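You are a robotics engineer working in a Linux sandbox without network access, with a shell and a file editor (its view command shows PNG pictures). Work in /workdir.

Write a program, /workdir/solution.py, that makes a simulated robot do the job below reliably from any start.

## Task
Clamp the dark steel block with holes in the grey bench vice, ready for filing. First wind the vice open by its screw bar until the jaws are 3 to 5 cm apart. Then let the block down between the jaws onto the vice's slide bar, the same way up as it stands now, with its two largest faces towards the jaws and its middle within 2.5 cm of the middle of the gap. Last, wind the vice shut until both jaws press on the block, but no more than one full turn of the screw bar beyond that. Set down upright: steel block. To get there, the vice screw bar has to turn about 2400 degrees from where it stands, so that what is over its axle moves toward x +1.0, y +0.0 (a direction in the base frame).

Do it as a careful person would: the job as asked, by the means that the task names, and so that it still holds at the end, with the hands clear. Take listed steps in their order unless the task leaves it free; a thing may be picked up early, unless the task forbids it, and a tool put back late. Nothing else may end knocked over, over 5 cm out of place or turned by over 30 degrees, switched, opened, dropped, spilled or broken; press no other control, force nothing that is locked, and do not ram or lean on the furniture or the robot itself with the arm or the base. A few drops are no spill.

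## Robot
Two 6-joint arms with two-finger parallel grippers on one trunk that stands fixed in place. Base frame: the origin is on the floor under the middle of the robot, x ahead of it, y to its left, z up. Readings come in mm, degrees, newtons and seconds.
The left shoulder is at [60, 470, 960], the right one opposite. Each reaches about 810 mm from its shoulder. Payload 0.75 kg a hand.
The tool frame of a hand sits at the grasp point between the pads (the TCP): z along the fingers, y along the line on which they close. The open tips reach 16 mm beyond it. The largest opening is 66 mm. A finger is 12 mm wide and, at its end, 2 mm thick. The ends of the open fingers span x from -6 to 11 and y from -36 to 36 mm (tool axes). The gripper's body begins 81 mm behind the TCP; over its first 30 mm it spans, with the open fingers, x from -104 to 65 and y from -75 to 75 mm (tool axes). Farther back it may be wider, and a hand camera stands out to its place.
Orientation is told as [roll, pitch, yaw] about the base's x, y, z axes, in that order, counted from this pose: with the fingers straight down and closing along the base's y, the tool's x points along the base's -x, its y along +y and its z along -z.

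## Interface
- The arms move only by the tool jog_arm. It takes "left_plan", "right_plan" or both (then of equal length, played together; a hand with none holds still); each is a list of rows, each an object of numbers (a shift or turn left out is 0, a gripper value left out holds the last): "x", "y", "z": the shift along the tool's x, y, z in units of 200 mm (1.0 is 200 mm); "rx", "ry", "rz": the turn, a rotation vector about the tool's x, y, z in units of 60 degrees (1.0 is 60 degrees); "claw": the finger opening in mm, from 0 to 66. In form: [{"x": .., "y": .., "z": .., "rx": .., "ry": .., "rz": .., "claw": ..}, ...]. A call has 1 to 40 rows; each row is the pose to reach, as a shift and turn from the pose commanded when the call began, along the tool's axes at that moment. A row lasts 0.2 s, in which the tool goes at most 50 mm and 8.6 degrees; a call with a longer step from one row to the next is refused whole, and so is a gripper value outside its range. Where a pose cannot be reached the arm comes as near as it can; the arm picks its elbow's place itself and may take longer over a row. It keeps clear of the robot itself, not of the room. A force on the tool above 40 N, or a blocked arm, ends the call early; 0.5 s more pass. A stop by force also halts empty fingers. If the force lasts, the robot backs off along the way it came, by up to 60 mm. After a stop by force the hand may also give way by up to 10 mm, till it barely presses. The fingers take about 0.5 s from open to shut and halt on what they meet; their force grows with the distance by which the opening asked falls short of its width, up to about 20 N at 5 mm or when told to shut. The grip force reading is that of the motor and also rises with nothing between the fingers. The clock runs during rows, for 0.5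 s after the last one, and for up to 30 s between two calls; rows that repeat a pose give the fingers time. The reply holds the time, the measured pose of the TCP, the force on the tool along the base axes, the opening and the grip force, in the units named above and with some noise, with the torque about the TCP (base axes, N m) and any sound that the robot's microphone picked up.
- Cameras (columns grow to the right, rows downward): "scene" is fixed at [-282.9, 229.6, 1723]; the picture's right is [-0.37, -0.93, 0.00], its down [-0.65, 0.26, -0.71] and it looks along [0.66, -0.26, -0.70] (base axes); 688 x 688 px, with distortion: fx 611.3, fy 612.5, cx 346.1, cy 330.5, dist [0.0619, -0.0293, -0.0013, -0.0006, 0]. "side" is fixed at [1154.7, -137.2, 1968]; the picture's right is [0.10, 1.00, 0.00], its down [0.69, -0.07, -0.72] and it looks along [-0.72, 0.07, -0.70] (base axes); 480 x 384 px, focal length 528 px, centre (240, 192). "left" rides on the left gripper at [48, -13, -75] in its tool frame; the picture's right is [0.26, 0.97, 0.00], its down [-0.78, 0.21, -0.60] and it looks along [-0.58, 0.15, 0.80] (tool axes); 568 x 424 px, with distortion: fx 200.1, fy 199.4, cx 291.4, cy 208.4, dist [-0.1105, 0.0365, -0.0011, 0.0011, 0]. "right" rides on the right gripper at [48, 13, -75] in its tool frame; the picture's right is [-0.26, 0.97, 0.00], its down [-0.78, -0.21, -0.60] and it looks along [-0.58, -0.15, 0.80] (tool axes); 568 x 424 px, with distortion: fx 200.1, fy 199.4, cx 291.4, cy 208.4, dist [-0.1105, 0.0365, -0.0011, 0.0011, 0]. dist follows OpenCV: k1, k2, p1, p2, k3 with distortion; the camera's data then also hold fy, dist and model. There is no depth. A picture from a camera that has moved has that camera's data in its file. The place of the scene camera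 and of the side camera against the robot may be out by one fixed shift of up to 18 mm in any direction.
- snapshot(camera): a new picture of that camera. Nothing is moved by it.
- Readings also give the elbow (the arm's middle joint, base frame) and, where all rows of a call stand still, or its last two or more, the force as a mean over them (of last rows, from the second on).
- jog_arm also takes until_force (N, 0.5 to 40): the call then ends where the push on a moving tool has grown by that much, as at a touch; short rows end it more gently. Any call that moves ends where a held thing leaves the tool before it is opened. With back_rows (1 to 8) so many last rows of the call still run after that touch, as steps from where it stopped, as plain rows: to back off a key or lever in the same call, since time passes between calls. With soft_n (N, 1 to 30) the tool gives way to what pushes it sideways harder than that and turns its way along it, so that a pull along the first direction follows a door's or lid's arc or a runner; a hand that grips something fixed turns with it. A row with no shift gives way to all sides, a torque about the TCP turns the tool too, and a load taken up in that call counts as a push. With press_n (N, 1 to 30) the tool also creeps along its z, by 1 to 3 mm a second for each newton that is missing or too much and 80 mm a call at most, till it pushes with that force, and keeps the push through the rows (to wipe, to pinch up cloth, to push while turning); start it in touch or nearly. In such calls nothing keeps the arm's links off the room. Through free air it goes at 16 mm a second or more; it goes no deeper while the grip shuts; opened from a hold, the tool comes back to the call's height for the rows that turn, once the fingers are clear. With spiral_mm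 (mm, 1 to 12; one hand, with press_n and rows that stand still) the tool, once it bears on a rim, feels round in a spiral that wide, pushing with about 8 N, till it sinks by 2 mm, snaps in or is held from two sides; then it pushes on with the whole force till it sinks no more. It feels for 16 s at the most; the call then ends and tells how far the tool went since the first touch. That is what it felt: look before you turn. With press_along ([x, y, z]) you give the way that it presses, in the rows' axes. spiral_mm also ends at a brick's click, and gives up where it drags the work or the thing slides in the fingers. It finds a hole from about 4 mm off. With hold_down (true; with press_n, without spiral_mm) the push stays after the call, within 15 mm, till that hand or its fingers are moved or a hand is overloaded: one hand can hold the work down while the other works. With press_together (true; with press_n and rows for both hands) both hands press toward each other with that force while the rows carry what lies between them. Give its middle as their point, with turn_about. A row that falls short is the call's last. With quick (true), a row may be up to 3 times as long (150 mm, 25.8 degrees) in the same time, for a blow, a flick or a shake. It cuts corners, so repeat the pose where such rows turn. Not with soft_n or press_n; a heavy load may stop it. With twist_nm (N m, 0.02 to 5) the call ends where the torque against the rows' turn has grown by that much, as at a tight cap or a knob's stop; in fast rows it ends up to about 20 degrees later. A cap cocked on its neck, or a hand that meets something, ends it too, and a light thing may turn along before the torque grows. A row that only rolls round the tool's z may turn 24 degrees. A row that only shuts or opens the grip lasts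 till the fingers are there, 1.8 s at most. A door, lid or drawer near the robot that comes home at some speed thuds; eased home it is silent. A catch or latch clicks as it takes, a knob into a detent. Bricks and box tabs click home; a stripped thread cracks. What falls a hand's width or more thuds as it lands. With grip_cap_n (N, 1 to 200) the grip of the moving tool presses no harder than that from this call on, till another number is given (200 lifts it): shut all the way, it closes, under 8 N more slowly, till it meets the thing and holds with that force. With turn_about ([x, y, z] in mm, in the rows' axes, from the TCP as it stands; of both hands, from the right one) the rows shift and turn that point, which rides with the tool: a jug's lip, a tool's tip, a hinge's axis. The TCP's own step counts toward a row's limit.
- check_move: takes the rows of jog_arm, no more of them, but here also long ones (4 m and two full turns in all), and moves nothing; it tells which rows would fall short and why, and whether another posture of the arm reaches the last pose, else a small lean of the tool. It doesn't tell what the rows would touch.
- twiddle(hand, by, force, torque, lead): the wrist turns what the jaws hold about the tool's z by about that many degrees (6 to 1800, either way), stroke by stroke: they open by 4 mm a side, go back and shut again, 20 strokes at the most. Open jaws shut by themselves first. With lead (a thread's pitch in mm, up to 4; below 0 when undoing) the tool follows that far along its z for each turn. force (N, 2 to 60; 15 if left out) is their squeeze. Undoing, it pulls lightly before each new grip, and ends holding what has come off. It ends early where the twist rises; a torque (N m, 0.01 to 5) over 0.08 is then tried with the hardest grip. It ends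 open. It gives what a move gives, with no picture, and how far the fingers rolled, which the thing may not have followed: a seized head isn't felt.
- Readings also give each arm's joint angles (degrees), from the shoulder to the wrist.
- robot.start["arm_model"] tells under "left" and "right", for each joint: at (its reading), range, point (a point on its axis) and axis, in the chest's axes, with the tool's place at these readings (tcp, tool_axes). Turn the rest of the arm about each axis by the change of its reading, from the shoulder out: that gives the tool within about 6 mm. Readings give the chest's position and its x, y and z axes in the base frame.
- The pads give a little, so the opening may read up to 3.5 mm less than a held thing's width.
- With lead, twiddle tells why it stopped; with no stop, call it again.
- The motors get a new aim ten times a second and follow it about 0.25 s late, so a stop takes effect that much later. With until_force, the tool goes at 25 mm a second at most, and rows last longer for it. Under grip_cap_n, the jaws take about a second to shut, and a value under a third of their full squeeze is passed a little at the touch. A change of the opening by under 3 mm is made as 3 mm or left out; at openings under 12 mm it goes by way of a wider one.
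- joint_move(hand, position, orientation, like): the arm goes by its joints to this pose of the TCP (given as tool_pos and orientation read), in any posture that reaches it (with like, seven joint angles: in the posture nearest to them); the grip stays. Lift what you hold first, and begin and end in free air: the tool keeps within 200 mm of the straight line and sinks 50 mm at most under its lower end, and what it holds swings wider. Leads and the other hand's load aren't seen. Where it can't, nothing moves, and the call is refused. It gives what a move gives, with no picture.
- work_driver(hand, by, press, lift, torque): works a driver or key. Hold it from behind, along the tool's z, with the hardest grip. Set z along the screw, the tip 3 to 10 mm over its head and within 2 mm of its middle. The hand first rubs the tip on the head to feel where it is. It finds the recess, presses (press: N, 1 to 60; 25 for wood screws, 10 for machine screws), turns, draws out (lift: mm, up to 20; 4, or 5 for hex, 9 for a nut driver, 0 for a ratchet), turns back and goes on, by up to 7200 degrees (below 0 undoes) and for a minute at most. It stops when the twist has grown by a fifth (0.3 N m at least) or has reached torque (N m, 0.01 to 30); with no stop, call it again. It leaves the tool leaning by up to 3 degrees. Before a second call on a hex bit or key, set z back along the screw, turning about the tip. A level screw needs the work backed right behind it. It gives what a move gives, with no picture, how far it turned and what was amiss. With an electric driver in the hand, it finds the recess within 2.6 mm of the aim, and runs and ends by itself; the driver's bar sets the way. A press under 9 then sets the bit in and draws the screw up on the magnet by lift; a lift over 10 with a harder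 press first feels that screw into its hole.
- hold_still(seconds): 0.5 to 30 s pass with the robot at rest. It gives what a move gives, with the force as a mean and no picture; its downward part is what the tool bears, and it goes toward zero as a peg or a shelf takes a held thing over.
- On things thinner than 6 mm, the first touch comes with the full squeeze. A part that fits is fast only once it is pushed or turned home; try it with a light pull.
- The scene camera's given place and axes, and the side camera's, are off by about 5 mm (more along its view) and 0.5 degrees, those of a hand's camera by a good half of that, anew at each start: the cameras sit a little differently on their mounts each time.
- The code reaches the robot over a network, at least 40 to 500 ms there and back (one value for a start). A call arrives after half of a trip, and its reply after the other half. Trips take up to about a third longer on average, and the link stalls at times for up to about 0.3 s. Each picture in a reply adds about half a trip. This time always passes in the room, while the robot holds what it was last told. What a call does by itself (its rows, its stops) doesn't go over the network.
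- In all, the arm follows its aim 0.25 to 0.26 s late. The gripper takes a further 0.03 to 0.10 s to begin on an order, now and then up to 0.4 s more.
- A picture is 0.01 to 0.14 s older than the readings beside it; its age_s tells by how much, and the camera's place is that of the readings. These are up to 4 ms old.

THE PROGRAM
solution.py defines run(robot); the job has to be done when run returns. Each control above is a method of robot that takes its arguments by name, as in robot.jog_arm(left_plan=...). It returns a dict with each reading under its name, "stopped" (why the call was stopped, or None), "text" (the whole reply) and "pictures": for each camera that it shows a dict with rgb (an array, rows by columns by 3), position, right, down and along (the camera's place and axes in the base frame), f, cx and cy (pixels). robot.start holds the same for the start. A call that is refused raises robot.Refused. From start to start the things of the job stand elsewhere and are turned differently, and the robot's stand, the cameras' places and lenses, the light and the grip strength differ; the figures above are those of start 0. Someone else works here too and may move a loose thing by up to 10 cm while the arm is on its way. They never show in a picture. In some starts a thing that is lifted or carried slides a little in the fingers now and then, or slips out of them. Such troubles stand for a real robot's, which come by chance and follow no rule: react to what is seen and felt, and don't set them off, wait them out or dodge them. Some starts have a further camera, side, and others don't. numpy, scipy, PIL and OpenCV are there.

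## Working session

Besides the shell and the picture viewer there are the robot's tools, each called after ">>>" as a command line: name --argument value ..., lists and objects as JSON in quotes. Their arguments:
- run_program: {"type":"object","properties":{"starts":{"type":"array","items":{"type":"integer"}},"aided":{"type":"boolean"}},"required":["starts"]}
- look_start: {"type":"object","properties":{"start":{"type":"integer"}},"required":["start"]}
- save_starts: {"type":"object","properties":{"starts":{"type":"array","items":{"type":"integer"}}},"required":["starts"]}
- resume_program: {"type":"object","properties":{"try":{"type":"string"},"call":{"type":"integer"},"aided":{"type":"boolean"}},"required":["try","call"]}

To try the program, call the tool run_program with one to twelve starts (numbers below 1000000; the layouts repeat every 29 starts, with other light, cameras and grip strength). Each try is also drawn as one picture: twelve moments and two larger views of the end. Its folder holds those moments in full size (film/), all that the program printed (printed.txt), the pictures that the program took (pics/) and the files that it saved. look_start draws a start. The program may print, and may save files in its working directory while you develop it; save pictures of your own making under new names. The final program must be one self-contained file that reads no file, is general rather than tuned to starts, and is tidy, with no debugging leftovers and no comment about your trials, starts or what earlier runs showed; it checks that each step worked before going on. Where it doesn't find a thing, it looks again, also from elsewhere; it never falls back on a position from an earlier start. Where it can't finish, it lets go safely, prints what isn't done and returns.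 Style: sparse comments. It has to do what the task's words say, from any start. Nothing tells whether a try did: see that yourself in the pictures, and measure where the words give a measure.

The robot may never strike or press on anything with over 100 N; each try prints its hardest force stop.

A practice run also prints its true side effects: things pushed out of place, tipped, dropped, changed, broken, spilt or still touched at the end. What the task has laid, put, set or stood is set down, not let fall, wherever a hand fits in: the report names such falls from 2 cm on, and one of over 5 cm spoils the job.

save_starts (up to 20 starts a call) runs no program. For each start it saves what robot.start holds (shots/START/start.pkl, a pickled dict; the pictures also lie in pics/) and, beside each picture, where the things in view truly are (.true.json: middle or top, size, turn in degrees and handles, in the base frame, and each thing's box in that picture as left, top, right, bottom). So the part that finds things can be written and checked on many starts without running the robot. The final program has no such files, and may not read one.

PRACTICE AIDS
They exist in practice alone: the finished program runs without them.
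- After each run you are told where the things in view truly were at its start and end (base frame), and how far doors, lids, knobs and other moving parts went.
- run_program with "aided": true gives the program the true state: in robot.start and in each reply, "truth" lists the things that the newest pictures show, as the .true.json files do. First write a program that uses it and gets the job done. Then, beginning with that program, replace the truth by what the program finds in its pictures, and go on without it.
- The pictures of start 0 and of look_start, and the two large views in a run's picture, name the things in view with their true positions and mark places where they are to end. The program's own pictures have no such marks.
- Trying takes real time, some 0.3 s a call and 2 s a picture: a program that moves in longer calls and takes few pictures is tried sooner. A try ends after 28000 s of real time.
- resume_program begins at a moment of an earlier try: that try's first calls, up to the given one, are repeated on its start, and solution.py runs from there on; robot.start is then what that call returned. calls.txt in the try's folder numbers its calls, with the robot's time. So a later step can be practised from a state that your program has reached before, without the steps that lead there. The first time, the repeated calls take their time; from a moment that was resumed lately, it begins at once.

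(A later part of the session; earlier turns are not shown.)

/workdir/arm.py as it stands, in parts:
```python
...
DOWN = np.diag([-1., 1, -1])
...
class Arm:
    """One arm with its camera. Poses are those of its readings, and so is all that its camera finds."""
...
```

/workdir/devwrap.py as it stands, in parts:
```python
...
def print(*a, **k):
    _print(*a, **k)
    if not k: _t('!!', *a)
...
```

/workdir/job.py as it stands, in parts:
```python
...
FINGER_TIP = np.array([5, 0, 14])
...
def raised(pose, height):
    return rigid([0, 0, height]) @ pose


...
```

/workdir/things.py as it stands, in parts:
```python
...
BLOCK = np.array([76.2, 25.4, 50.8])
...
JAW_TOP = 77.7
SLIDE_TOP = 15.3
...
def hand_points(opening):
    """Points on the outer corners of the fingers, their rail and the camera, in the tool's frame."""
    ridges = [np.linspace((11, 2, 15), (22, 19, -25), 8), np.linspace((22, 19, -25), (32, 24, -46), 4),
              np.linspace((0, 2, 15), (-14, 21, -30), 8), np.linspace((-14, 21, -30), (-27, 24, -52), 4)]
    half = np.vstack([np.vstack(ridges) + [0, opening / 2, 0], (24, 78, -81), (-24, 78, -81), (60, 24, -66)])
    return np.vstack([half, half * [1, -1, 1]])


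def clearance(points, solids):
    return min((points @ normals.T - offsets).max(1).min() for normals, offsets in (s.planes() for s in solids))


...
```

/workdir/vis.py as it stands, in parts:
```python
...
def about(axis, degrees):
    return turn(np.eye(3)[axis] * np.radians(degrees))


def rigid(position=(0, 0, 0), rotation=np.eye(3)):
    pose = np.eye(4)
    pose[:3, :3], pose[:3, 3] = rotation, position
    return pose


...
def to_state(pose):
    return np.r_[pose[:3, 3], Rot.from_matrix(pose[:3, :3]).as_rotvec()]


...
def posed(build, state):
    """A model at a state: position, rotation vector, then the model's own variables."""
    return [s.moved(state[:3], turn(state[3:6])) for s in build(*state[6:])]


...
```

```bash
cd /workdir && grep -n "pick" runs/018_start19/trace.txt; awk '/> pick/{f=1} f' runs/018_start19/trace.txt | cut -c1-230 | head -150
```

```text
279:> pick
345:> pick
400:> pick
453:> pick
506:> pick
559:> pick
> pick
> find 916.3 4 0.6
131 snap scene [('vice screw', 2759.3), ('steel setu', ([525.0, 203.0, 905.0], 0.0, 0)), ('vice jaw', 46.0)]
  fit027 block q=0.64 at 528.3 184.3 913.5 | -0.1 0.1 -0.1 |   d -1.7 -1.7 -2.8 | -0.1 0.1 -0.1 | 
  fit028 block q=0.59 at 543.9 181.8 933.3 | -0.3 -0.7 -0.3 |   d -14.1 -0.2 17.0 | -0.3 -0.7 -0.3 | 
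> plan_grasp
     slant 28.0 depth 15.0 room -5.6
132 jog_a l 14 t267 526.8 188.0 1094.4 | 0.2 -27.1 0.0 | F -20 14 -11 | T 0.25 0.35 0.13 | o 66.1 0.2  
     miss(tool) 1.4 3.7 4.1 | -0.2 0.9 -0.1
> sight_block 18 4 0.6
133 snap left [('vice screw', 2759.3), ('steel setu', ([525.0, 203.0, 905.0], 0.0, 0)), ('vice jaw', 46.0)]
  fit029 block q=0.91 at 534.4 200.3 910.8 | -0.5 -2.0 1.5 |   d 6.1 16.0 -2.8 | -0.5 -2.0 1.6 | 
> plan_grasp
     slant 28.0 depth 15.0 room -5.0
134 jog_a l 6 t270 531.5 195.5 1004.4 | -0.6 -29.9 1.5 | F 19 -15 4 | T 0.14 0.36 0.11 | o 42.0 0.1  
     miss(tool) 0.7 -5.0 1.2 | 0.1 0.1 0.2
> sight_block 5 1.5
135 snap left [('vice screw', 2759.3), ('steel setu', ([525.0, 203.0, 905.0], 0.0, 0)), ('vice jaw', 46.0)]
  fit030 block q=0.83 at 530.8 196.7 907.4 | -0.3 -3.4 -0.0 |   d -3.6 -3.6 -3.3 | 0.2 -1.4 -1.5 | 
> plan_grasp
     slant 28.0 depth 15.0 room -8.3
136 jog_a l 4 t272 526.2 196.3 969.7 | -0.3 -31.2 0.2 | F 18 -12 2 | T 0.17 0.39 0.18 | o 42.0 0.0  
     miss(tool) 0.1 -0.6 -1.6 | -0.0 0.2 -0.1
> sight_block 3 1.5
137 snap left [('vice screw', 2759.3), ('steel setu', ([525.0, 203.0, 905.0], 0.0, 0)), ('vice jaw', 46.0)]
  fit031 block q=0.73 at 528.7 195.0 907.4 | 0.6 -3.1 -0.8 |   d -2.1 -1.8 -0.0 | 0.8 0.3 -0.7 | 
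138 jog_a l 5 t275 524.2 195.5 935.9 | 0.5 -31.5 -1.1 | F 4 -2 7 | T 0.19 0.36 0.23 | o 42.0 0.1  
     miss(tool) -1.0 0.8 -3.5 | 0.2 -0.4 -0.0
> sight_block 2 1 0.5
139 snap left [('vice screw', 2759.3), ('steel setu', ([525.0, 203.0, 905.0], 0.0, 0)), ('vice jaw', 46.0)]
  fit032 block q=0.59 at 526.4 193.5 908.4 | 0.8 -3.6 -1.2 |   d -2.3 -1.5 0.9 | 0.3 -0.5 -0.4 | 
140 jog_a l 2 t277 521.4 192.9 932.7 | 1.0 -31.8 -1.4 | F 5 -1 5 | T -0.36 -0.11 -0.13 | o 42.0 0.1  
     miss(tool) 1.4 -0.3 -0.2 | -0.1 -0.2 -0.3
141 jog_a l 3 t279 521.1 192.6 932.0 | 1.2 -31.6 -1.7 | F -3 3 4 | T -0.05 -0.23 0.06 | o 25.2 33.1  
142 jog_a l 5 t280 519.7 192.8 943.2 | 2.0 -30.1 -2.1 | F -0 0 -16 | T -0.13 -0.30 -0.19 | o 25.2 33.0  
     miss(tool) 8.4 -0.1 11.0 | -0.6 1.5 0.4
> sight_held
143 snap left [('vice screw', 2759.3), ('steel setu', ([523.0, 203.0, 917.0], 0.0, 2)), ('vice jaw', 46.0)]
  fit033 block q=0.63 at 524.4 193.6 919.7 | 1.3 -1.2 -1.1 |   d -0.5 -0.0 0.3 | -0.3 1.1 0.0 | 
     held 8.2 0.5 22.4 | 0.0 29.0 0.0
> carry
144 jog_a l 14 t285 445.3 71.2 1102.1 | -0.8 -33.3 2.9 | F -17 26 -20 | T -0.27 -0.12 -0.21 | o 25.2 33.5  
     miss(tool) -2.5 4.2 -6.3 | 0.3 -0.5 -0.4
> sight_held
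145 snap left [('vice screw', 2759.3), ('steel setu', ([450.0, 78.0, 1074.0], 1.0, 1)), ('vice jaw', 46.0)]
  fit034 block q=0.66 at 451.0 71.5 1078.8 | -1.2 -4.4 2.3 |   d -0.0 -0.2 0.1 | -0.7 -0.1 -0.2 | 
     held 8.1 0.3 22.3 | 0.0 28.9 0.0
  fit035 vice q=0.87 at 460.8 37.9 932.2 | -0.5 -3.5 1.1 | 46.0 2759.5  d -1.1 -7.7 -4.7 | -0.3 0.2 -1.2 | -0.0 0.0
     block-seat -0.0 55.6 106.4 | -0.1 -0.9 1.4
146 jog_a l 8 t289 414.6 14.0 1072.4 | -0.3 -32.2 1.6 | F 7 -14 5 | T 0.38 0.07 0.22 | o 25.2 33.2 stopped in row 8 (left hand): the force on the tool passed its limit at 40 N (the readings are from after the  
!! Trouble: stopped in row 8 (left hand): the force on the tool passed its limit at 40 N (the readings are from after the stop); the commanded pose is now the measured one
> stand_clear
> put_back
147 jog_a l 20 t291 396.3 13.0 1069.5 | 1.3 -31.1 0.8 | F -6 10 -5 | T 0.35 0.06 0.25 | o 25.2 33.1 stopped in row 4 (left hand): the force on the tool passed its limit at 40 N (the readings are from after the  
!! Trouble in letting go: stopped in row 4 (left hand): the force on the tool passed its limit at 40 N (the readings are from after the stop); the commanded pose is now the measured one
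> load_vice
> seated 20 30
> sight_gap
148 jog_a l 8 t293 278.5 22.2 1098.6 | 0.6 -10.4 1.2 | F 10 -21 8 | T -0.32 -0.27 -0.05 | o 66.1 0.2  heard: thud, thud, thud
     miss(tool) -1.7 -1.9 4.0 | -0.6 -0.4 -0.1
149 snap left [('vice screw', 2759.3), ('steel setu', ([317.0, -753.0, 13.0], 87.0, 90)), ('vice jaw', 46.0)]
  fit036 vice q=0.72 at 461.1 45.3 938.0 | -0.3 -3.9 2.3 | 46.0 2759.5  d 0.3 7.5 5.8 | 0.2 -0.3 1.2 | -0.0 0.0
     block-seat -177.8 7.3 108.8 | 1.2 22.4 -0.8
  fit037 block q=0.23 at 461.5 12.3 979.9 | 1.6 -3.3 3.9 |   d 2.3 -10.2 1.2 | 1.8 0.5 1.6 | 
     fit-seat 1.9 -10.3 1.0 | 1.9 0.5 1.6
!! seated False travel 45.99
> pick
> find 917.4 4 0.6
150 snap scene [('vice screw', 2759.3), ('steel setu', ([317.0, -753.0, 13.0], 87.0, 90)), ('vice jaw', 46.0)]
  fit038 block q=0.28 at 345.2 17.4 916.7 | 0.3 -0.5 -13.0 |   d -0.8 -0.6 -0.7 | 0.3 -0.5 7.0 | 
  fit039 block q=0.30 at 384.6 -83.4 931.2 | -1.8 0.1 -4.4 |   d -5.4 -5.4 13.8 | -1.8 0.1 5.6 | 
151 snap side [('vice screw', 2759.3), ('steel setu', ([317.0, -753.0, 13.0], 87.0, 90)), ('vice jaw', 46.0)]
  fit040 block q=0.34 at 405.9 -63.5 916.8 | 0.0 -0.1 -17.4 |   d -0.1 -1.5 -0.6 | 0.0 -0.1 2.6 | 
  fit041 block q=0.28 at 434.0 -46.9 915.4 | 1.1 -0.4 7.9 |   d 0.0 -4.9 -2.0 | 1.1 -0.4 7.9 | 
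152 jog_a l 15 t315 367.4 331.7 1139.8 | -1.4 -0.1 0.1 | F 1 -2 -7 | T 0.05 -0.17 0.07 | o 66.1 0.2  
     miss(tool) 2.6 1.7 0.2 | 1.4 -0.1 -0.1
153 snap left [('vice screw', 2759.3), ('steel setu', ([317.0, -753.0, 13.0], 87.0, 90)), ('vice jaw', 46.0)]
  fit042 block q=0.00 at 710.0 122.0 917.4 | 0.0 0.0 -20.0 |   d 0.0 0.0 0.0 | 0.0 0.0 0.0 | 
  fit043 block q=0.00 at 686.0 134.0 917.4 | 0.0 0.0 -20.0 |   d 0.0 0.0 0.0 | 0.0 0.0 0.0 | 
154 snap scene [('vice screw', 2759.3), ('steel setu', ([317.0, -753.0, 13.0], 87.0, 90)), ('vice jaw', 46.0)]
  fit044 block q=0.24 at 346.6 9.6 919.2 | -0.3 -0.2 -26.9 |   d 0.6 -8.4 1.8 | -0.3 -0.2 -6.9 | 
  fit045 block q=0.29 at 389.8 -83.0 936.0 | -1.3 0.4 -4.1 |   d -8.2 -5.0 18.6 | -1.3 0.4 5.9 | 
155 snap side [('vice screw', 2759.3), ('steel setu', ([317.0, -753.0, 13.0], 87.0, 90)), ('vice jaw', 46.0)]
  fit046 block q=0.36 at 405.7 -63.9 917.0 | -0.2 -0.1 -17.4 |   d -0.3 -1.9 -0.4 | -0.2 -0.1 2.6 | 
  fit047 block q=0.29 at 433.7 -45.6 914.9 | 2.3 -0.9 5.6 |   d -0.3 -3.6 -2.5 | 2.3 -0.9 5.6 | 
156 jog_a l 10 t339 331.2 157.6 1137.6 | 0.7 -0.3 -0.1 | F -14 18 -16 | T -0.35 -0.17 -0.06 | o 66.1 0.1  
     miss(tool) -1.2 -2.4 2.4 | -0.7 -0.3 0.1
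157 snap left [('vice screw', 2759.3), ('steel setu', ([317.0, -753.0, 13.0], 87.0, 90)), ('vice jaw', 46.0)]
  fit048 block q=0.00 at 590.0 410.0 917.4 | 0.0 0.0 30.0 |   d 0.0 0.0 0.0 | 0.0 0.0 0.0 | 
  fit049 block q=0.00 at 566.0 502.0 917.4 | 0.0 0.0 60.0 |   d 0.0 0.0 0.0 | 0.0 0.0 0.0 | 
158 snap scene [('vice screw', 2759.3), ('steel setu', ([317.0, -753.0, 13.0], 87.0, 90)), ('vice jaw', 46.0)]
  fit050 block q=0.27 at 345.4 17.6 919.8 | 0.7 -0.1 -13.0 |   d -0.6 -0.4 2.4 | 0.7 -0.1 7.0 | 
  fit051 block q=0.29 at 389.8 -83.1 935.6 | -1.4 0.5 -4.3 |   d -8.2 -5.1 18.2 | -1.4 0.5 5.7 | 
159 snap side [('vice screw', 2759.3), ('steel setu', ([317.0, -753.0, 13.0], 87.0, 90)), ('vice jaw', 46.0)]
  fit052 block q=0.33 at 406.1 -64.1 918.0 | 0.0 0.2 -17.9 |   d 0.1 -2.1 0.6 | 0.0 0.2 2.1 | 
  fit053 block q=0.30 at 433.6 -46.6 914.6 | 1.5 -0.2 7.8 |   d -0.4 -4.6 -2.8 | 1.5 -0.2 7.8 | 
160 jog_a l 16 t361 401.1 478.7 1136.5 | -1.2 0.0 0.2 | F -16 -2 -14 | T 0.14 -0.42 0.07 | o 66.1 0.0  
     miss(tool) -1.1 -1.3 3.5 | 1.2 -0.0 -0.2
161 snap left [('vice screw', 2759.3), ('steel setu', ([317.0, -753.0, 13.0], 87.0, 90)), ('vice jaw', 46.0)]
  fit054 block q=0.00 at 738.0 134.0 917.4 | 0.0 0.0 -40.0 |   d 0.0 0.0 0.0 | 0.0 0.0 0.0 | 
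  fit055 block q=0.43 at 740.3 499.6 925.0 | -0.1 0.3 81.9 |   d 2.3 1.6 7.6 | -0.1 0.3 1.9 | 
162 snap scene [('vice screw', 2759.3), ('steel setu', ([317.0, -753.0, 13.0], 87.0, 90)), ('vice jaw', 46.0)]
  fit056 block q=0.28 at 345.2 17.6 915.7 | 0.1 -0.4 -13.2 |   d -0.8 -0.4 -1.7 | 0.1 -0.4 6.8 | 
  fit057 block q=0.29 at 391.3 -83.0 931.7 | -1.4 -0.0 -4.0 |   d -6.7 -5.0 14.3 | -1.4 -0.0 6.0 | 
163 snap side [('vice screw', 2759.3), ('steel setu', ([317.0, -753.0, 13.0], 87.0, 90)), ('vice jaw', 46.0)]
  fit058 block q=0.33 at 405.8 -64.0 918.4 | -0.1 -0.0 -17.8 |   d -0.2 -2.0 1.0 | -0.1 -0.0 2.2 | 
  fit059 block q=0.28 at 434.1 -44.1 916.7 | 1.1 -0.7 3.4 |   d 0.1 -2.1 -0.7 | 1.1 -0.7 3.4 | 
!! Trouble: the block was not found
> stand_clear
164 jog_a r 5 t380 448.6 -184.5 916.6 | 90.6 61.5 1.1 | F 12 4 -10 | T -0.25 0.03 -0.31 | o 66.1 0.0  
     miss(tool) -3.7 -2.8 2.2 | -0.0 0.2 0.8
> load_vice
> seated 20 30
> sight_gap
165 jog_a l 21 t385 278.0 32.1 1111.5 | 0.5 -11.1 2.2 | F -10 27 -18 | T -0.34 -0.03 -0.19 | o 66.1 0.0  
     miss(tool) -2.0 1.3 -3.2 | -0.5 -1.1 0.1
166 snap left [('vice screw', 2759.3), ('steel setu', ([317.0, -753.0, 13.0], 87.0, 90)), ('vice jaw', 46.0)]
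  fit060 vice q=0.73 at 462.7 45.1 937.4 | -0.5 -3.8 2.4 | 46.2 2759.5  d 1.6 -0.2 -0.6 | -0.3 0.0 0.1 | 0.2 0.0
  fit061 block q=0.22 at 466.4 14.9 980.0 | 4.5 -4.4 2.7 |   d 5.5 -7.6 1.7 | 5.1 -0.6 0.3 | 
     fit-seat 5.2 -7.8 1.3 | 5.1 -0.7 0.1
!! seated False travel 45.99
> pick
> find 916.8 4 0.6
167 snap scene [('vice screw', 2759.3), ('steel setu', ([317.0, -753.0, 13.0], 87.0, 90)), ('vice jaw', 46.0)]
  fit062 block q=0.28 at 345.1 17.6 918.9 | 0.2 0.0 -13.0 |   d -0.9 -0.4 2.1 | 0.2 0.0 7.0 | 
  fit063 block q=0.30 at 389.6 -83.0 935.4 | -1.4 0.6 -4.0 |   d -8.4 -5.0 18.6 | -1.4 0.6 6.0 | 
168 snap side [('vice screw', 2759.3), ('steel setu', ([317.0, -753.0, 13.0], 87.0, 90)), ('vice jaw', 46.0)]
  fit064 block q=0.34 at 405.8 -63.0 915.3 | -0.5 0.3 -16.8 |   d -0.2 -1.0 -1.4 | -0.5 0.3 3.2 | 
  fit065 block q=0.28 at 433.6 -47.6 912.2 | 0.2 -0.7 10.2 |   d -0.4 -5.6 -4.6 | 0.2 -0.7 10.2 | 
169 jog_a l 15 t404 365.3 329.2 1137.4 | -1.1 0.0 0.1 | F -1 -0 -9 | T -0.06 -0.37 0.08 | o 66.1 0.0  
     miss(tool) 4.7 -0.8 2.6 | 1.1 -0.0 -0.1
170 snap left [('vice screw', 2759.3), ('steel setu', ([317.0, -753.0, 13.0], 87.0, 90)), ('vice jaw', 46.0)]
  fit066 block q=0.00 at 678.0 134.0 916.8 | 0.0 0.0 -20.0 |   d 0.0 0.0 0.0 | 0.0 0.0 0.0 | 
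  fit067 block q=0.32 at 624.1 508.6 922.8 | 0.2 0.4 -60.8 |   d 2.1 -1.4 6.1 | 0.2 0.4 -0.8 | 
171 snap scene [('vice screw', 2759.3), ('steel setu', ([317.0, -753.0, 13.0], 87.0, 90)), ('vice jaw', 46.0)]
  fit068 block q=0.32 at 389.6 -82.9 935.9 | -1.6 0.4 -4.0 |   d -8.4 -4.9 19.1 | -1.6 0.4 6.0 | 
  fit069 block q=0.30 at 345.3 17.8 917.5 | 0.4 -0.3 -13.3 |   d -0.7 -0.2 0.7 | 0.4 -0.3 6.7 | 
172 snap side [('vice screw', 2759.3), ('steel setu', ([317.0, -753.0, 13.0], 87.0, 90)), ('vice jaw', 46.0)]
  fit070 block q=0.35 at 405.5 -63.2 915.6 | -0.7 0.0 -17.1 |   d -0.5 -1.2 -1.2 | -0.7 0.0 2.9 | 
  fit071 block q=0.28 at 433.6 -47.3 914.0 | 1.0 -0.4 8.3 |   d -0.4 -5.3 -2.8 | 1.0 -0.4 8.3 | 
173 jog_a l 9 t425 329.8 161.0 1138.7 | 0.5 -0.5 -0.1 | F -14 17 -16 | T -0.37 -0.15 -0.09 | o 66.1 0.1  
     miss(tool) 0.2 1.0 1.3 | -0.5 -0.5 0.1
174 snap left [('vice screw', 2759.3), ('steel setu', ([317.0, -753.0, 13.0], 87.0, 90)), ('vice jaw', 46.0)]
  fit072 block q=0.00 at 566.0 506.0 916.8 | 0.0 0.0 60.0 |   d 0.0 0.0 0.0 | 0.0 0.0 0.0 | 
  fit073 block q=0.00 at 590.0 414.0 916.8 | 0.0 0.0 30.0 |   d 0.0 0.0 0.0 | 0.0 0.0 0.0 | 
175 snap scene [('vice screw', 2759.3), ('steel setu', ([317.0, -753.0, 13.0], 87.0, 90)), ('vice jaw', 46.0)]
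  fit074 block q=0.30 at 345.3 17.6 919.4 | 0.6 -0.2 -13.0 |   d -0.7 -0.4 2.6 | 0.6 -0.2 7.0 | 
  fit075 block q=0.25 at 389.3 -80.9 936.3 | -0.7 0.1 -6.2 |   d -8.7 -2.9 19.6 | -0.7 0.1 3.8 | 
176 snap side [('vice screw', 2759.3), ('steel setu', ([317.0, -753.0, 13.0], 87.0, 90)), ('vice jaw', 46.0)]
  fit076 block q=0.32 at 405.6 -62.8 915.0 | 0.1 -0.0 -18.6 |   d -0.4 -0.8 -1.8 | 0.1 -0.0 1.4 | 
```

```bash
cd /workdir && cat > t11.py <<'EOF'
import pickle, json, glob
from job import *
class R: pass
r = R(); r.start = pickle.load(open('shots/16/start.pkl', 'rb'))
arm = Arm(r, 'left')
def margin(pose):
    shoulder, elbow, wrist = arm.pivots[[1, 2, 4]]
    there = (pose @ inv(arm.rest) @ np.r_[wrist, 1])[:3]
    return norm(elbow - shoulder) + norm(wrist - elbow) - norm(there - shoulder)
for s in range(29):
    t = json.load(open(glob.glob(f'shots/{s}/pics/*scene.true.json')[0]))
    things = t if isinstance(t, list) else t.get('things', t)
    if s == 0: print(things)
EOF
python t11.py | head -c 3000; cat summ.py | head -30
```

```text
[{'name': 'vice screw bar', 'centre': [350.0, 23.0, 926.0], 'handles': [[350.0, 21.0, 926.0]], 'moves': 'turns', 'axis': [0.0, 1.0, 0.0], 'pivot': [350.0, 39.0, 926.0], 'now': -0.0, 'shut_open': [0.0, 200.0], 'box': [313, 349, 351, 420]}, {'name': 'steel setup block', 'centre': [397.0, 337.0, 905.0], 'size': [76.0, 25.0, 51.0], 'yaw': 0.0, 'tilt': 0, 'foot_top_z': [880.0, 931.0], 'box': [124, 396, 153, 454]}, {'name': 'vice jaw', 'centre': [350.0, 98.0, 950.0], 'moves': 'slides', 'axis': [0.0, -1.0, 0.0], 'now': -0.0, 'shut_open': [0.0, 80.0], 'box': [212, 330, 328, 433]}]
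import pickle,json,glob,os
for s in range(40):
    d=pickle.load(open(f'shots/{s}/start.pkl','rb'))
    T={}
    for c in d['pictures']:
        for t in json.load(open(f'shots/{s}/pics/000_{c}.true.json'))['things']:
            T.setdefault(t['name'],t).setdefault('cams',[]).append(c[:2])
    print(s,list(d['pictures']),'L',d['left_tool_pos'],d['left_orientation'],'R',d['right_tool_pos'],'chest',d['chest position'], 'scene',d['pictures']['scene']['position'])
    for n,t in T.items():
        print('    ',n,{k:v for k,v in t.items() if k not in('name','box','moves','shut_open','tilt')})
```

```bash
cd /workdir && cat > t11.py <<'EOF'
import pickle, json, glob
from job import *
class R: pass
r = R(); r.start = pickle.load(open('shots/16/start.pkl', 'rb'))
arm = Arm(r, 'left')
def margin(pose):
    shoulder, elbow, wrist = arm.pivots[[1, 2, 4]]
    there = (pose @ inv(arm.rest) @ np.r_[wrist, 1])[:3]
    return norm(elbow - shoulder) + norm(wrist - elbow) - norm(there - shoulder)
def G(slant, depth):
    rotation = about(1, -slant) @ DOWN
    return rigid([0, 0, BLOCK[2] / 2 - depth] - rotation @ FINGER_TIP, rotation)
if __name__ == '__main__':
  for s in range(29):
    T = {t['name']: t for t in json.load(open(f'shots/{s}/pics/000_scene.true.json'))['things']}
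    v = np.array(T['vice jaw']['centre']); b = np.array(T['steel setup block']['centre'])
    V = rigid([v[0], v[1], 926]); B = rigid(b)
    seat = V @ rigid([0, -23, SLIDE_TOP + BLOCK[2] / 2])
    solids = posed(vice, np.r_[to_state(V), 46, 0])
    out = []
    for slant in (0, 12, 24, 30, 36, 42):
        g = G(slant, 25); p = B @ g
        room = clearance(hand_points(40) @ p[:3, :3].T + p[:3, 3], solids)
        out.append(f'{slant}: {margin(seat @ rigid([-25,0,78]) @ g):4.0f} {margin(raised(seat, 22) @ g):4.0f} {margin(raised(B, 30) @ g):4.0f} r{room:3.0f}')
    print(s, v[:2], (b - v)[:2], ' | '.join(out))
EOF
python t11.py
```

```text
0 [350.  98.] [ 47. 239.] 0:   42   56  193 r 52 | 12:   64   81  231 r 46 | 24:   87  105  271 r 46 | 30:   99  118  291 r 46 | 36:  111  130  311 r 46 | 42:  123  142  331 r 46
1 [400.  98.] [ 65. 338.] 0:   16   28  153 r138 | 12:   41   55  195 r138 | 24:   67   83  238 r138 | 30:   81   97  261 r138 | 36:   94  110  283 r138 | 42:  108  123  305 r138
2 [400.  48.] [ 37. 313.] 0:  -18   -7  166 r114 | 12:    5   18  206 r114 | 24:   30   44  247 r114 | 30:   42   57  268 r114 | 36:   55   69  290 r114 | 42:   67   82  310 r114
3 [350. 148.] [ 38. 247.] 0:   76   91  216 r 54 | 12:   99  117  255 r 54 | 24:  124  144  296 r 54 | 30:  137  157  318 r 54 | 36:  150  171  339 r 54 | 42:  163  184  361 r 54
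4 [450.  98.] [ 66. 229.] 0:  -12   -3   87 r 52 | 12:   15   26  128 r 46 | 24:   44   56  170 r 36 | 30:   59   71  191 r 36 | 36:   74   86  212 r 36 | 42:   88  100  232 r 36
5 [400.  98.] [ 16. 235.] 0:   16   28  176 r 52 | 12:   41   55  214 r 46 | 24:   67   83  254 r 42 | 30:   81   97  275 r 42 | 36:   94  110  295 r 42 | 42:  108  123  315 r 42
6 [400. 148.] [ 19. 225.] 0:   48   61  184 r 52 | 12:   75   90  224 r 46 | 24:  103  119  266 r 36 | 30:  117  134  287 r 32 | 36:  132  149  308 r 32 | 42:  146  163  329 r 32
7 [400.  98.] [ 63. 156.] 0:   16   28  107 r  4 | 12:   41   55  144 r -0 | 24:   67   83  182 r -2 | 30:   81   97  201 r -3 | 36:   94  110  220 r -3 | 42:  108  123  238 r -3
8 [400.  98.] [ 24. 347.] 0:   16   28  190 r148 | 12:   41   55  231 r148 | 24:   67   83  274 r148 | 30:   81   97  297 r148 | 36:   94  110  319 r148 | 42:  108  123  341 r148
9 [400. 148.] [ 57. 192.] 0:   48   61  143 r 33 | 12:   75   90  183 r 33 | 24:  103  119  224 r 33 | 30:  117  134  245 r 30 | 36:  132  149  266 r 23 | 42:  146  163  286 r 15
10 [350.  98.] [ 57. 307.] 0:   42   56  201 r109 | 12:   64   81  241 r108 | 24:   87  105  283 r108 | 30:   99  118  305 r108 | 36:  111  130  327 r108 | 42:  123  142  348 r108
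11 [400.  48.] [ 37. 315.] 0:  -18   -7  166 r116 | 12:    5   18  206 r116 | 24:   30   44  248 r116 | 30:   42   57  269 r116 | 36:   55   69  290 r116 | 42:   67   82  311 r116
12 [400.  98.] [ 48. 203.] 0:   16   28  138 r 44 | 12:   41   55  176 r 44 | 24:   67   83  216 r 36 | 30:   81   97  236 r 30 | 36:   94  110  256 r 23 | 42:  108  123  275 r 15
13 [400.  48.] [ 79. 272.] 0:  -18   -7  118 r 79 | 12:    5   18  158 r 79 | 24:   30   44  199 r 79 | 30:   42   57  220 r 79 | 36:   55   69  240 r 79 | 42:   67   82  260 r 72
14 [400.  98.] [ 35. 259.] 0:   16   28  167 r 66 | 12:   41   55  206 r 66 | 24:   67   83  248 r 66 | 30:   81   97  269 r 66 | 36:   94  110  290 r 66 | 42:  108  123  310 r 66
15 [350.  98.] [ 75. 273.] 0:   42   56  179 r 80 | 12:   64   81  218 r 80 | 24:   87  105  260 r 80 | 30:   99  118  281 r 80 | 36:  111  130  303 r 80 | 42:  123  142  324 r 74
16 [450.  48.] [ 37. 283.] 0:  -45  -37  114 r 90 | 12:  -20   -9  154 r 90 | 24:    8   19  196 r 90 | 30:   22   33  217 r 87 | 36:   35   47  238 r 84 | 42:   49   60  258 r 84
17 [400.  98.] [ 54. 307.] 0:   16   28  160 r109 | 12:   41   55  201 r108 | 24:   67   83  244 r108 | 30:   81   97  266 r108 | 36:   94  110  287 r108 | 42:  108  123  309 r108
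18 [450.  98.] [ 34. 244.] 0:  -12   -3  120 r 52 | 12:   15   26  160 r 51 | 24:   44   56  202 r 51 | 30:   59   71  223 r 51 | 36:   74   86  244 r 51 | 42:   88  100  265 r 51
19 [450.  48.] [ 75. 155.] 0:  -45  -37   33 r 13 | 12:  -20   -9   70 r  4 | 24:    8   19  108 r -3 | 30:   22   33  127 r -4 | 36:   35   47  145 r -4 | 42:   49   60  163 r -4
20 [350.  98.] [ 33. 153.] 0:   42   56  168 r -1 | 12:   64   81  202 r -2 | 24:   87  105  237 r -4 | 30:   99  118  255 r -5 | 36:  111  130  272 r -6 | 42:  123  142  289 r -6
21 [400.  48.] [ 58. 328.] 0:  -18   -7  151 r128 | 12:    5   18  191 r128 | 24:   30   44  234 r128 | 30:   42   57  256 r128 | 36:   55   69  277 r128 | 42:   67   82  298 r128
22 [400.  48.] [ 73. 217.] 0:  -18   -7  103 r 52 | 12:    5   18  141 r 46 | 24:   30   44  180 r 36 | 30:   42   57  200 r 30 | 36:   55   69  219 r 24 | 42:   67   82  237 r 24
23 [400. 148.] [ 77. 190.] 0:   48   61  125 r 31 | 12:   75   90  165 r 31 | 24:  103  119  207 r 31 | 30:  117  134  228 r 30 | 36:  132  149  249 r 23 | 42:  146  163  269 r 15
24 [400. 148.] [ 76. 189.] 0:   48   61  126 r 30 | 12:   75   90  166 r 30 | 24:  103  119  207 r 30 | 30:  117  134  228 r 30 | 36:  132  149  249 r 23 | 42:  146  163  269 r 15
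25 [400.  48.] [ 21. 171.] 0:  -18   -7  123 r 13 | 12:    5   18  158 r 12 | 24:   30   44  193 r 12 | 30:   42   57  210 r 12 | 36:   55   69  227 r 12 | 42:   67   82  244 r 12
26 [450.  98.] [ 17. 311.] 0:  -12   -3  148 r112 | 12:   15   26  190 r112 | 24:   44   56  233 r112 | 30:   59   71  255 r112 | 36:   74   86  277 r112 | 42:   88  100  299 r112
27 [400.  98.] [ 72. 266.] 0:   16   28  136 r 73 | 12:   41   55  176 r 73 | 24:   67   83  219 r 73 | 30:   81   97  240 r 73 | 36:   94  110  262 r 73 | 42:  108  123  282 r 72
28 [350.  98.] [ 43. 175.] 0:   42   56  171 r 17 | 12:   64   81  207 r 16 | 24:   87  105  243 r 16 | 30:   99  118  262 r 16 | 36:  111  130  280 r 16 | 42:  123  142  297 r 15
```

```bash
cd /workdir && cat t8.py; sed -n 1,40p runs/018_start19/texts.txt | cut -c1-300; cat t10.py | head -40
```

```text
import sys, re, pickle, ast
from job import *
np.set_printoptions(precision=2, suppress=True, linewidth=200)
class R: pass
def calls(d):
    for blk in re.split(r'^(?=\d+ \w+ \{)', open(d + '/texts.txt').read(), flags=re.M)[1:]:
        head, text = blk.split('\n', 1)
        n, name, args = head.split(' ', 2)
        r = {k: ast.literal_eval(v) for k, v in re.findall(r'^ ?([\w ]+): (\[[-\d., ]*\]|[-\d.]+)$', text, flags=re.M)}
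        r['stopped'] = 'commanded pose is now' in text; r['short'] = 'out of reach' in text
        yield int(n), name, ast.literal_eval(args.strip()), r
if __name__ == '__main__':
    d, side = sys.argv[1], sys.argv[2]
    s = int(d.split('start')[1])
    r = R(); r.start = pickle.load(open(f'shots/{s % 29}/start.pkl', 'rb'))
    arm = Arm(r, side); aim = arm.pose
    for n, name, a, rep in calls(d):
        if name == 'joint_move' and a['hand'] == side:
            aim = rigid(a['position'], Rot.from_euler('xyz', a['orientation'], degrees=True).as_matrix() @ DOWN)
        elif rep['short']: pass
        elif side + '_plan' in a:
            aim = aim @ to_pose(np.array(a[side + '_plan'][-1][:6]) * np.repeat([200, np.radians(60)], 3))
        else: continue
        q0 = arm.joints
        arm.note(rep)
        if rep['stopped']: aim = arm.pose
        qa = arm.solve(aim, arm.joints); q = arm.solve(arm.pose, arm.joints)
        J = arm.forward(q)[1]
        tau = J.T @ np.r_[np.array(rep[side + '_force']) / 1000, rep[side + '_torque']] * 1
        if int(sys.argv[3]) <= n <= int(sys.argv[4]):
            print(n, 'dq', np.degrees(arm.joints - q0)[:5], 'aim-q', np.degrees(qa - q), 'tau', tau, 'o', arm.opening)
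2 jog_arm {'left_plan': [[0.0, 0.0, 0.0, 0.0, 0.0, 0.0, 66.0], [-0.065, -0.094, 0.084, -0.006, -0.028, 0.005, 66.0], [-0.121, -0.165, 0.144, -0.004, -0.057, 0.005, 66.0], [-0.177, -0.237, 0.204, -0.003, -0.086, 0.005, 66.0], [-0.233, -0.308, 0.263, -0.002, -0.115, 0.005, 66.0], [-0.289, -0.38, 0.323
 time_s: 11.3
left_tool_pos: [329.4, 37.5, 1085.0]
left_orientation: [0.3, -9.9, -0.3]
left_force: [-14.0, 28.2, -16.6]
left_torque: [-0.27, -0.04, -0.12]
left_opening: 66.1
left_grasp_force: 0.1
left_joint angles: [61.5, 32.2, 0.0, 38.5, -9.1, 104.7, 58.5]
left_elbow: [160.2, 285.0, 1182.0]
right_tool_pos: [276.4, -88.9, 1161.0]
right_orientation: [-0.6, 0.4, 0.0]
right_force: [-0.9, -2.1, -1.4]
right_torque: [-0.07, -0.01, -0.04]
right_opening: 66.1
right_grasp_force: 0.1
right_joint angles: [60.4, 26.1, 0.0, 32.2, 0.0, 122.4, 60.3]
right_elbow: [152.1, -309.0, 1203.0]
left joints allow a turn about the tool's z of: [230.0, -110.0]
chest position: [-0.1, -0.0, 960.1]
chest axes: [[1.0, 0.0, 0.0], [0.0, 1.0, 0.0], [0.0, 0.0, 1.0]]
4 joint_move {'hand': 'right', 'position': [439.1041534436121, -239.88133931866938, 987.2744797688518], 'orientation': [89.95407155169627, 90.0, 0.0], 'like': [35, 31, 0, 120, 121, 74, 25]} 
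 time_s: 15.4
left_tool_pos: [329.8, 37.1, 1084.9]
left_orientation: [0.4, -10.1, -0.1]
left_force: [-4.7, 9.8, -4.0]
left_torque: [0.19, -0.02, 0.05]
left_opening: 66.1
left_grasp_force: 0.1
left_joint angles: [61.6, 32.3, 0.0, 38.3, -9.3, 104.7, 58.8]
left_elbow: [160.2, 285.0, 1182.0]
right_tool_pos: [437.5, -238.8, 985.5]
right_orientation: [18.8, 89.8, -70.4]
right_force: [2.3, -0.3, 5.2]
right_torque: [0.14, 0.04, 0.31]
right_opening: 66.1
right_grasp_force: 0.0
right_joint angles: [4.8, 24.7, 0.0, 112.9, 92.8, 87.2, 42.2]
right_elbow: [239.0, -455.0, 1208.0]
chest position: [-0.1, -0.0, 960.1]
from t8 import *
import glob
r = R(); r.start = pickle.load(open('shots/0/start.pkl', 'rb')); arm = Arm(r, 'left')
D = []
for d in sorted(glob.glob('runs/01[38]_start*')):
    q0 = None
    for n, name, a, rep in calls(d):
        if 'left_plan' not in a: continue
        arm.note(rep); q = arm.joints
        if q0 is not None and not rep['stopped']:
            pl = np.array([p[:6] for p in a['left_plan']]) * np.repeat([200, np.radians(60)], 3)
            if len(pl) >= 4:
                J = arm.forward(q)[1]
                step = inv(to_pose(pl[-3])) @ to_pose(pl[-1]); v = to_state(step)
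                dq = np.linalg.solve(J, np.r_[arm.pose[:3, :3] @ v[:3], arm.pose[:3, :3] @ v[3:]])
                D.append((d, q, np.degrees(dq), np.array(rep['left_force']), 24 < rep['left_opening'] < 26 and rep['left_grasp_force'] > 15, J, arm.pose))
        q0 = q
pickle.dump(D, open('v/F.pkl', 'wb'))
for k in (3, 6):
    A, b = [], []
    for d, q, dq, F, held, J, pose in D:
        if (abs(dq[:3]) < .15).any(): continue
        M = np.linalg.pinv(J[:3, :k].T / 1000)
        s = np.sign(dq[:k])
        A.append(np.c_[M * s, (M * s)[:, :3] * held, M[:, 1:3], np.array([0, 0, -1.]) * held]); b.append(F)
    A, b = np.vstack(A), np.concatenate(b)
    x = np.linalg.lstsq(A, b, rcond=None)[0]
    print(k, len(b) // 3, x, 'rms', (A @ x - b).std())
sh, el, wr = arm.pivots[[1, 2, 4]]
L = norm(el - sh) + norm(wr - el)
rows = [(norm(F), L - norm((pose @ inv(arm.rest) @ np.r_[wr, 1])[:3] - sh), held, np.sign(dq[:3]), d[-11:]) for d, q, dq, F, held, J, pose in D]
for x in sorted(rows, key=lambda x: -x[0])[:45]: print(f'{x[0]:.0f} margin {x[1]:.0f}', *x[2:])
```

```bash
cd /workdir && python t10.py 2>&1 | head -50
```

```text
3 132 [-0.26 -3.   -2.69 -0.62 -2.3   0.08  1.13 -0.12 16.05] rms 6.3280992527698485
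6 132 [  -0.34   -3.16   -8.36   -0.14   -2.04 -350.61   -0.64   -7.06   -1.32    0.91    0.2    19.99] rms 6.43455936720936
38 margin 16 True [ 1.  1. -1.] 018_start40
37 margin 18 True [ 1.  1. -1.] 018_start41
37 margin 26 True [ 1.  1. -1.] 018_start35
37 margin 29 True [ 1.  1. -1.] 013_start19
36 margin 29 True [ 1.  1. -1.] 018_start19
36 margin 18 True [ 1.  1. -1.] 018_start42
36 margin 24 True [ 1.  1. -1.] 018_start41
36 margin 15 False [ 1.  1. -1.] 018_start19
36 margin 19 True [ 1.  1. -1.] 018_start30
36 margin 25 True [ 1.  1. -1.] 018_start37
35 margin 18 True [ 1.  1. -1.] /018_start7
35 margin 17 True [ 1.  1. -1.] 013_start16
35 margin 24 True [ 1.  1. -1.] 018_start39
35 margin 18 True [ 1.  1. -1.] /013_start7
35 margin 20 True [ 1.  1. -1.] 018_start30
35 margin 22 True [ 1.  1. -1.] /013_start5
34 margin 26 True [ 1.  1. -1.] 018_start40
34 margin 16 False [ 1.  1. -1.] 018_start19
34 margin 23 True [ 1.  1. -1.] /018_start7
34 margin 16 False [ 1.  1. -1.] 018_start19
34 margin 22 True [ 1.  1. -1.] /013_start7
34 margin 16 False [ 1.  1. -1.] 018_start19
34 margin 19 True [ 1.  1. -1.] /013_start5
34 margin 18 False [ 1. -1. -1.] /013_start2
33 margin 16 False [ 1. -1.  1.] 013_start19
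33 margin 30 True [ 1.  1. -1.] 018_start42
32 margin 17 False [ 1.  1. -1.] 018_start40
32 margin 29 False [-1.  1. -1.] 018_start35
32 margin 34 False [ 1. -1.  1.] 018_start37
32 margin 29 False [ 1. -1.  1.] /013_start7
32 margin 30 False [ 1. -1.  1.] /018_start7
31 margin 18 True [ 1.  1. -1.] 018_start33
31 margin 17 False [ 1. -1. -1.] 018_start40
31 margin 23 True [ 1.  1. -1.] 018_start33
31 margin 50 True [-1. -1.  1.] 018_start35
31 margin 31 False [ 1. -1.  1.] /013_start5
31 margin 27 True [ 1.  1. -1.] 013_start16
31 margin 26 False [ 1. -1.  1.] 018_start41
31 margin 45 True [ 1.  1. -1.] 018_start35
31 margin 43 True [ 1.  1. -1.] 018_start39
31 margin 29 False [-1.  1. -1.] 018_start39
31 margin 15 False [ 1. -1. -1.] 018_start30
30 margin 28 True [ 1.  1. -1.] 013_start20
30 margin 47 True [-1. -1.  1.] 018_start39
30 margin 34 False [-1.  1. -1.] 018_start37
```

```bash
cd /workdir && cat > t12.py <<'EOF'
from t11 import *
V = rigid([0, 0, 0]); seat = V @ rigid([0, -23, SLIDE_TOP + BLOCK[2] / 2])
solids = posed(vice, np.r_[to_state(V), 46, 0])
for slant in (0, 12, 24, 30, 36, 40):
    g = G(slant, 25); held = inv(g)
    tip = SLIDE_TOP + BLOCK[2] / 2 + (inv(held) @ np.r_[FINGER_TIP, 1])[2]
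    low = max(JAW_TOP - 15 + 11 * held[2, 0] - tip, 0)
    p = raised(seat, low) @ g
    print(slant, round(low, 1), [round(clearance(hand_points(o) @ p[:3, :3].T + p[:3, 3], solids), 1) for o in (25.4, 29.4)], 'cam z over jaw', round((p @ [60, 0, -66, 1])[2] - JAW_TOP), 'x', round((p @ [60, 0, -66, 1])[0]))
for rel in ((33, 153), (75, 155), (63, 156), (0, 150)):
  for depth in (25, 21, 17):
    B = rigid([*rel, -46 + 25.4]); out = []
    for slant in (0, 12, 24, 30, 38):
        p = B @ G(slant, depth)
        out.append(round(clearance(hand_points(31) @ p[:3, :3].T + p[:3, 3], solids), 1))
    print(rel, depth, out)
for rel in ((33, 153), (75, 155), (63, 156), (0, 150)):
  for depth in (8,):
    B = rigid([*rel, -46 + 25.4]); out = []
    for slant in (0, 12, 24, 30, 38):
        p = B @ G(slant, depth)
        out.append(round(clearance(hand_points(40) @ p[:3, :3].T + p[:3, 3], solids), 1))
    print(rel, depth, 'o40', out)
EOF
python t12.py
```

```text
0 21.6 [np.float64(2.5), np.float64(1.1)] cam z over jaw 65 x -55
12 23.9 [np.float64(2.5), np.float64(0.8)] cam z over jaw 54 x -70
24 26.1 [np.float64(2.5), np.float64(0.5)] cam z over jaw 40 x -83
30 27.1 [np.float64(2.5), np.float64(0.5)] cam z over jaw 32 x -88
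36 28.1 [np.float64(1.9), np.float64(0.5)] cam z over jaw 24 x -92
40 28.7 [np.float64(0.9), np.float64(0.5)] cam z over jaw 18 x -94
(33, 153) 25 [np.float64(3.1), np.float64(1.4), np.float64(-0.2), np.float64(-1.9), np.float64(-1.9)]
(33, 153) 21 [np.float64(3.1), np.float64(2.6), np.float64(0.6), np.float64(-0.2), np.float64(-1.9)]
(33, 153) 17 [np.float64(4.8), np.float64(3.1), np.float64(1.4), np.float64(-0.1), np.float64(-1.9)]
(75, 155) 25 [np.float64(12.9), np.float64(4.7), np.float64(1.6), np.float64(0.1), np.float64(0.1)]
(75, 155) 21 [np.float64(14.8), np.float64(7.1), np.float64(1.8), np.float64(0.3), np.float64(0.1)]
(75, 155) 17 [np.float64(16.3), np.float64(7.1), np.float64(3.4), np.float64(1.8), np.float64(0.1)]
(63, 156) 25 [np.float64(4.4), np.float64(4.4), np.float64(1.6), np.float64(1.1), np.float64(1.1)]
(63, 156) 21 [np.float64(7.6), np.float64(4.4), np.float64(2.8), np.float64(1.1), np.float64(1.1)]
(63, 156) 17 [np.float64(7.6), np.float64(6.1), np.float64(4.4), np.float64(2.8), np.float64(1.1)]
(0, 150) 25 [np.float64(0.1), np.float64(-1.4), np.float64(-1.1), np.float64(0.1), np.float64(0.1)]
(0, 150) 21 [np.float64(0.8), np.float64(0.1), np.float64(-1.1), np.float64(0.1), np.float64(0.1)]
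(0, 150) 17 [np.float64(2.5), np.float64(0.4), np.float64(-0.4), np.float64(0.1), np.float64(0.1)]
(33, 153) 8 o40 [np.float64(3.5), np.float64(3.5), np.float64(1.0), np.float64(0.1), np.float64(-1.5)]
(75, 155) 8 o40 [np.float64(19.6), np.float64(11.9), np.float64(5.2), np.float64(2.4), np.float64(-1.1)]
(63, 156) 8 o40 [np.float64(9.2), np.float64(4.2), np.float64(3.5), np.float64(1.6), np.float64(-0.1)]
(0, 150) 8 o40 [np.float64(1.7), np.float64(0.5), np.float64(-1.1), np.float64(-2.0), np.float64(-2.0)]
```

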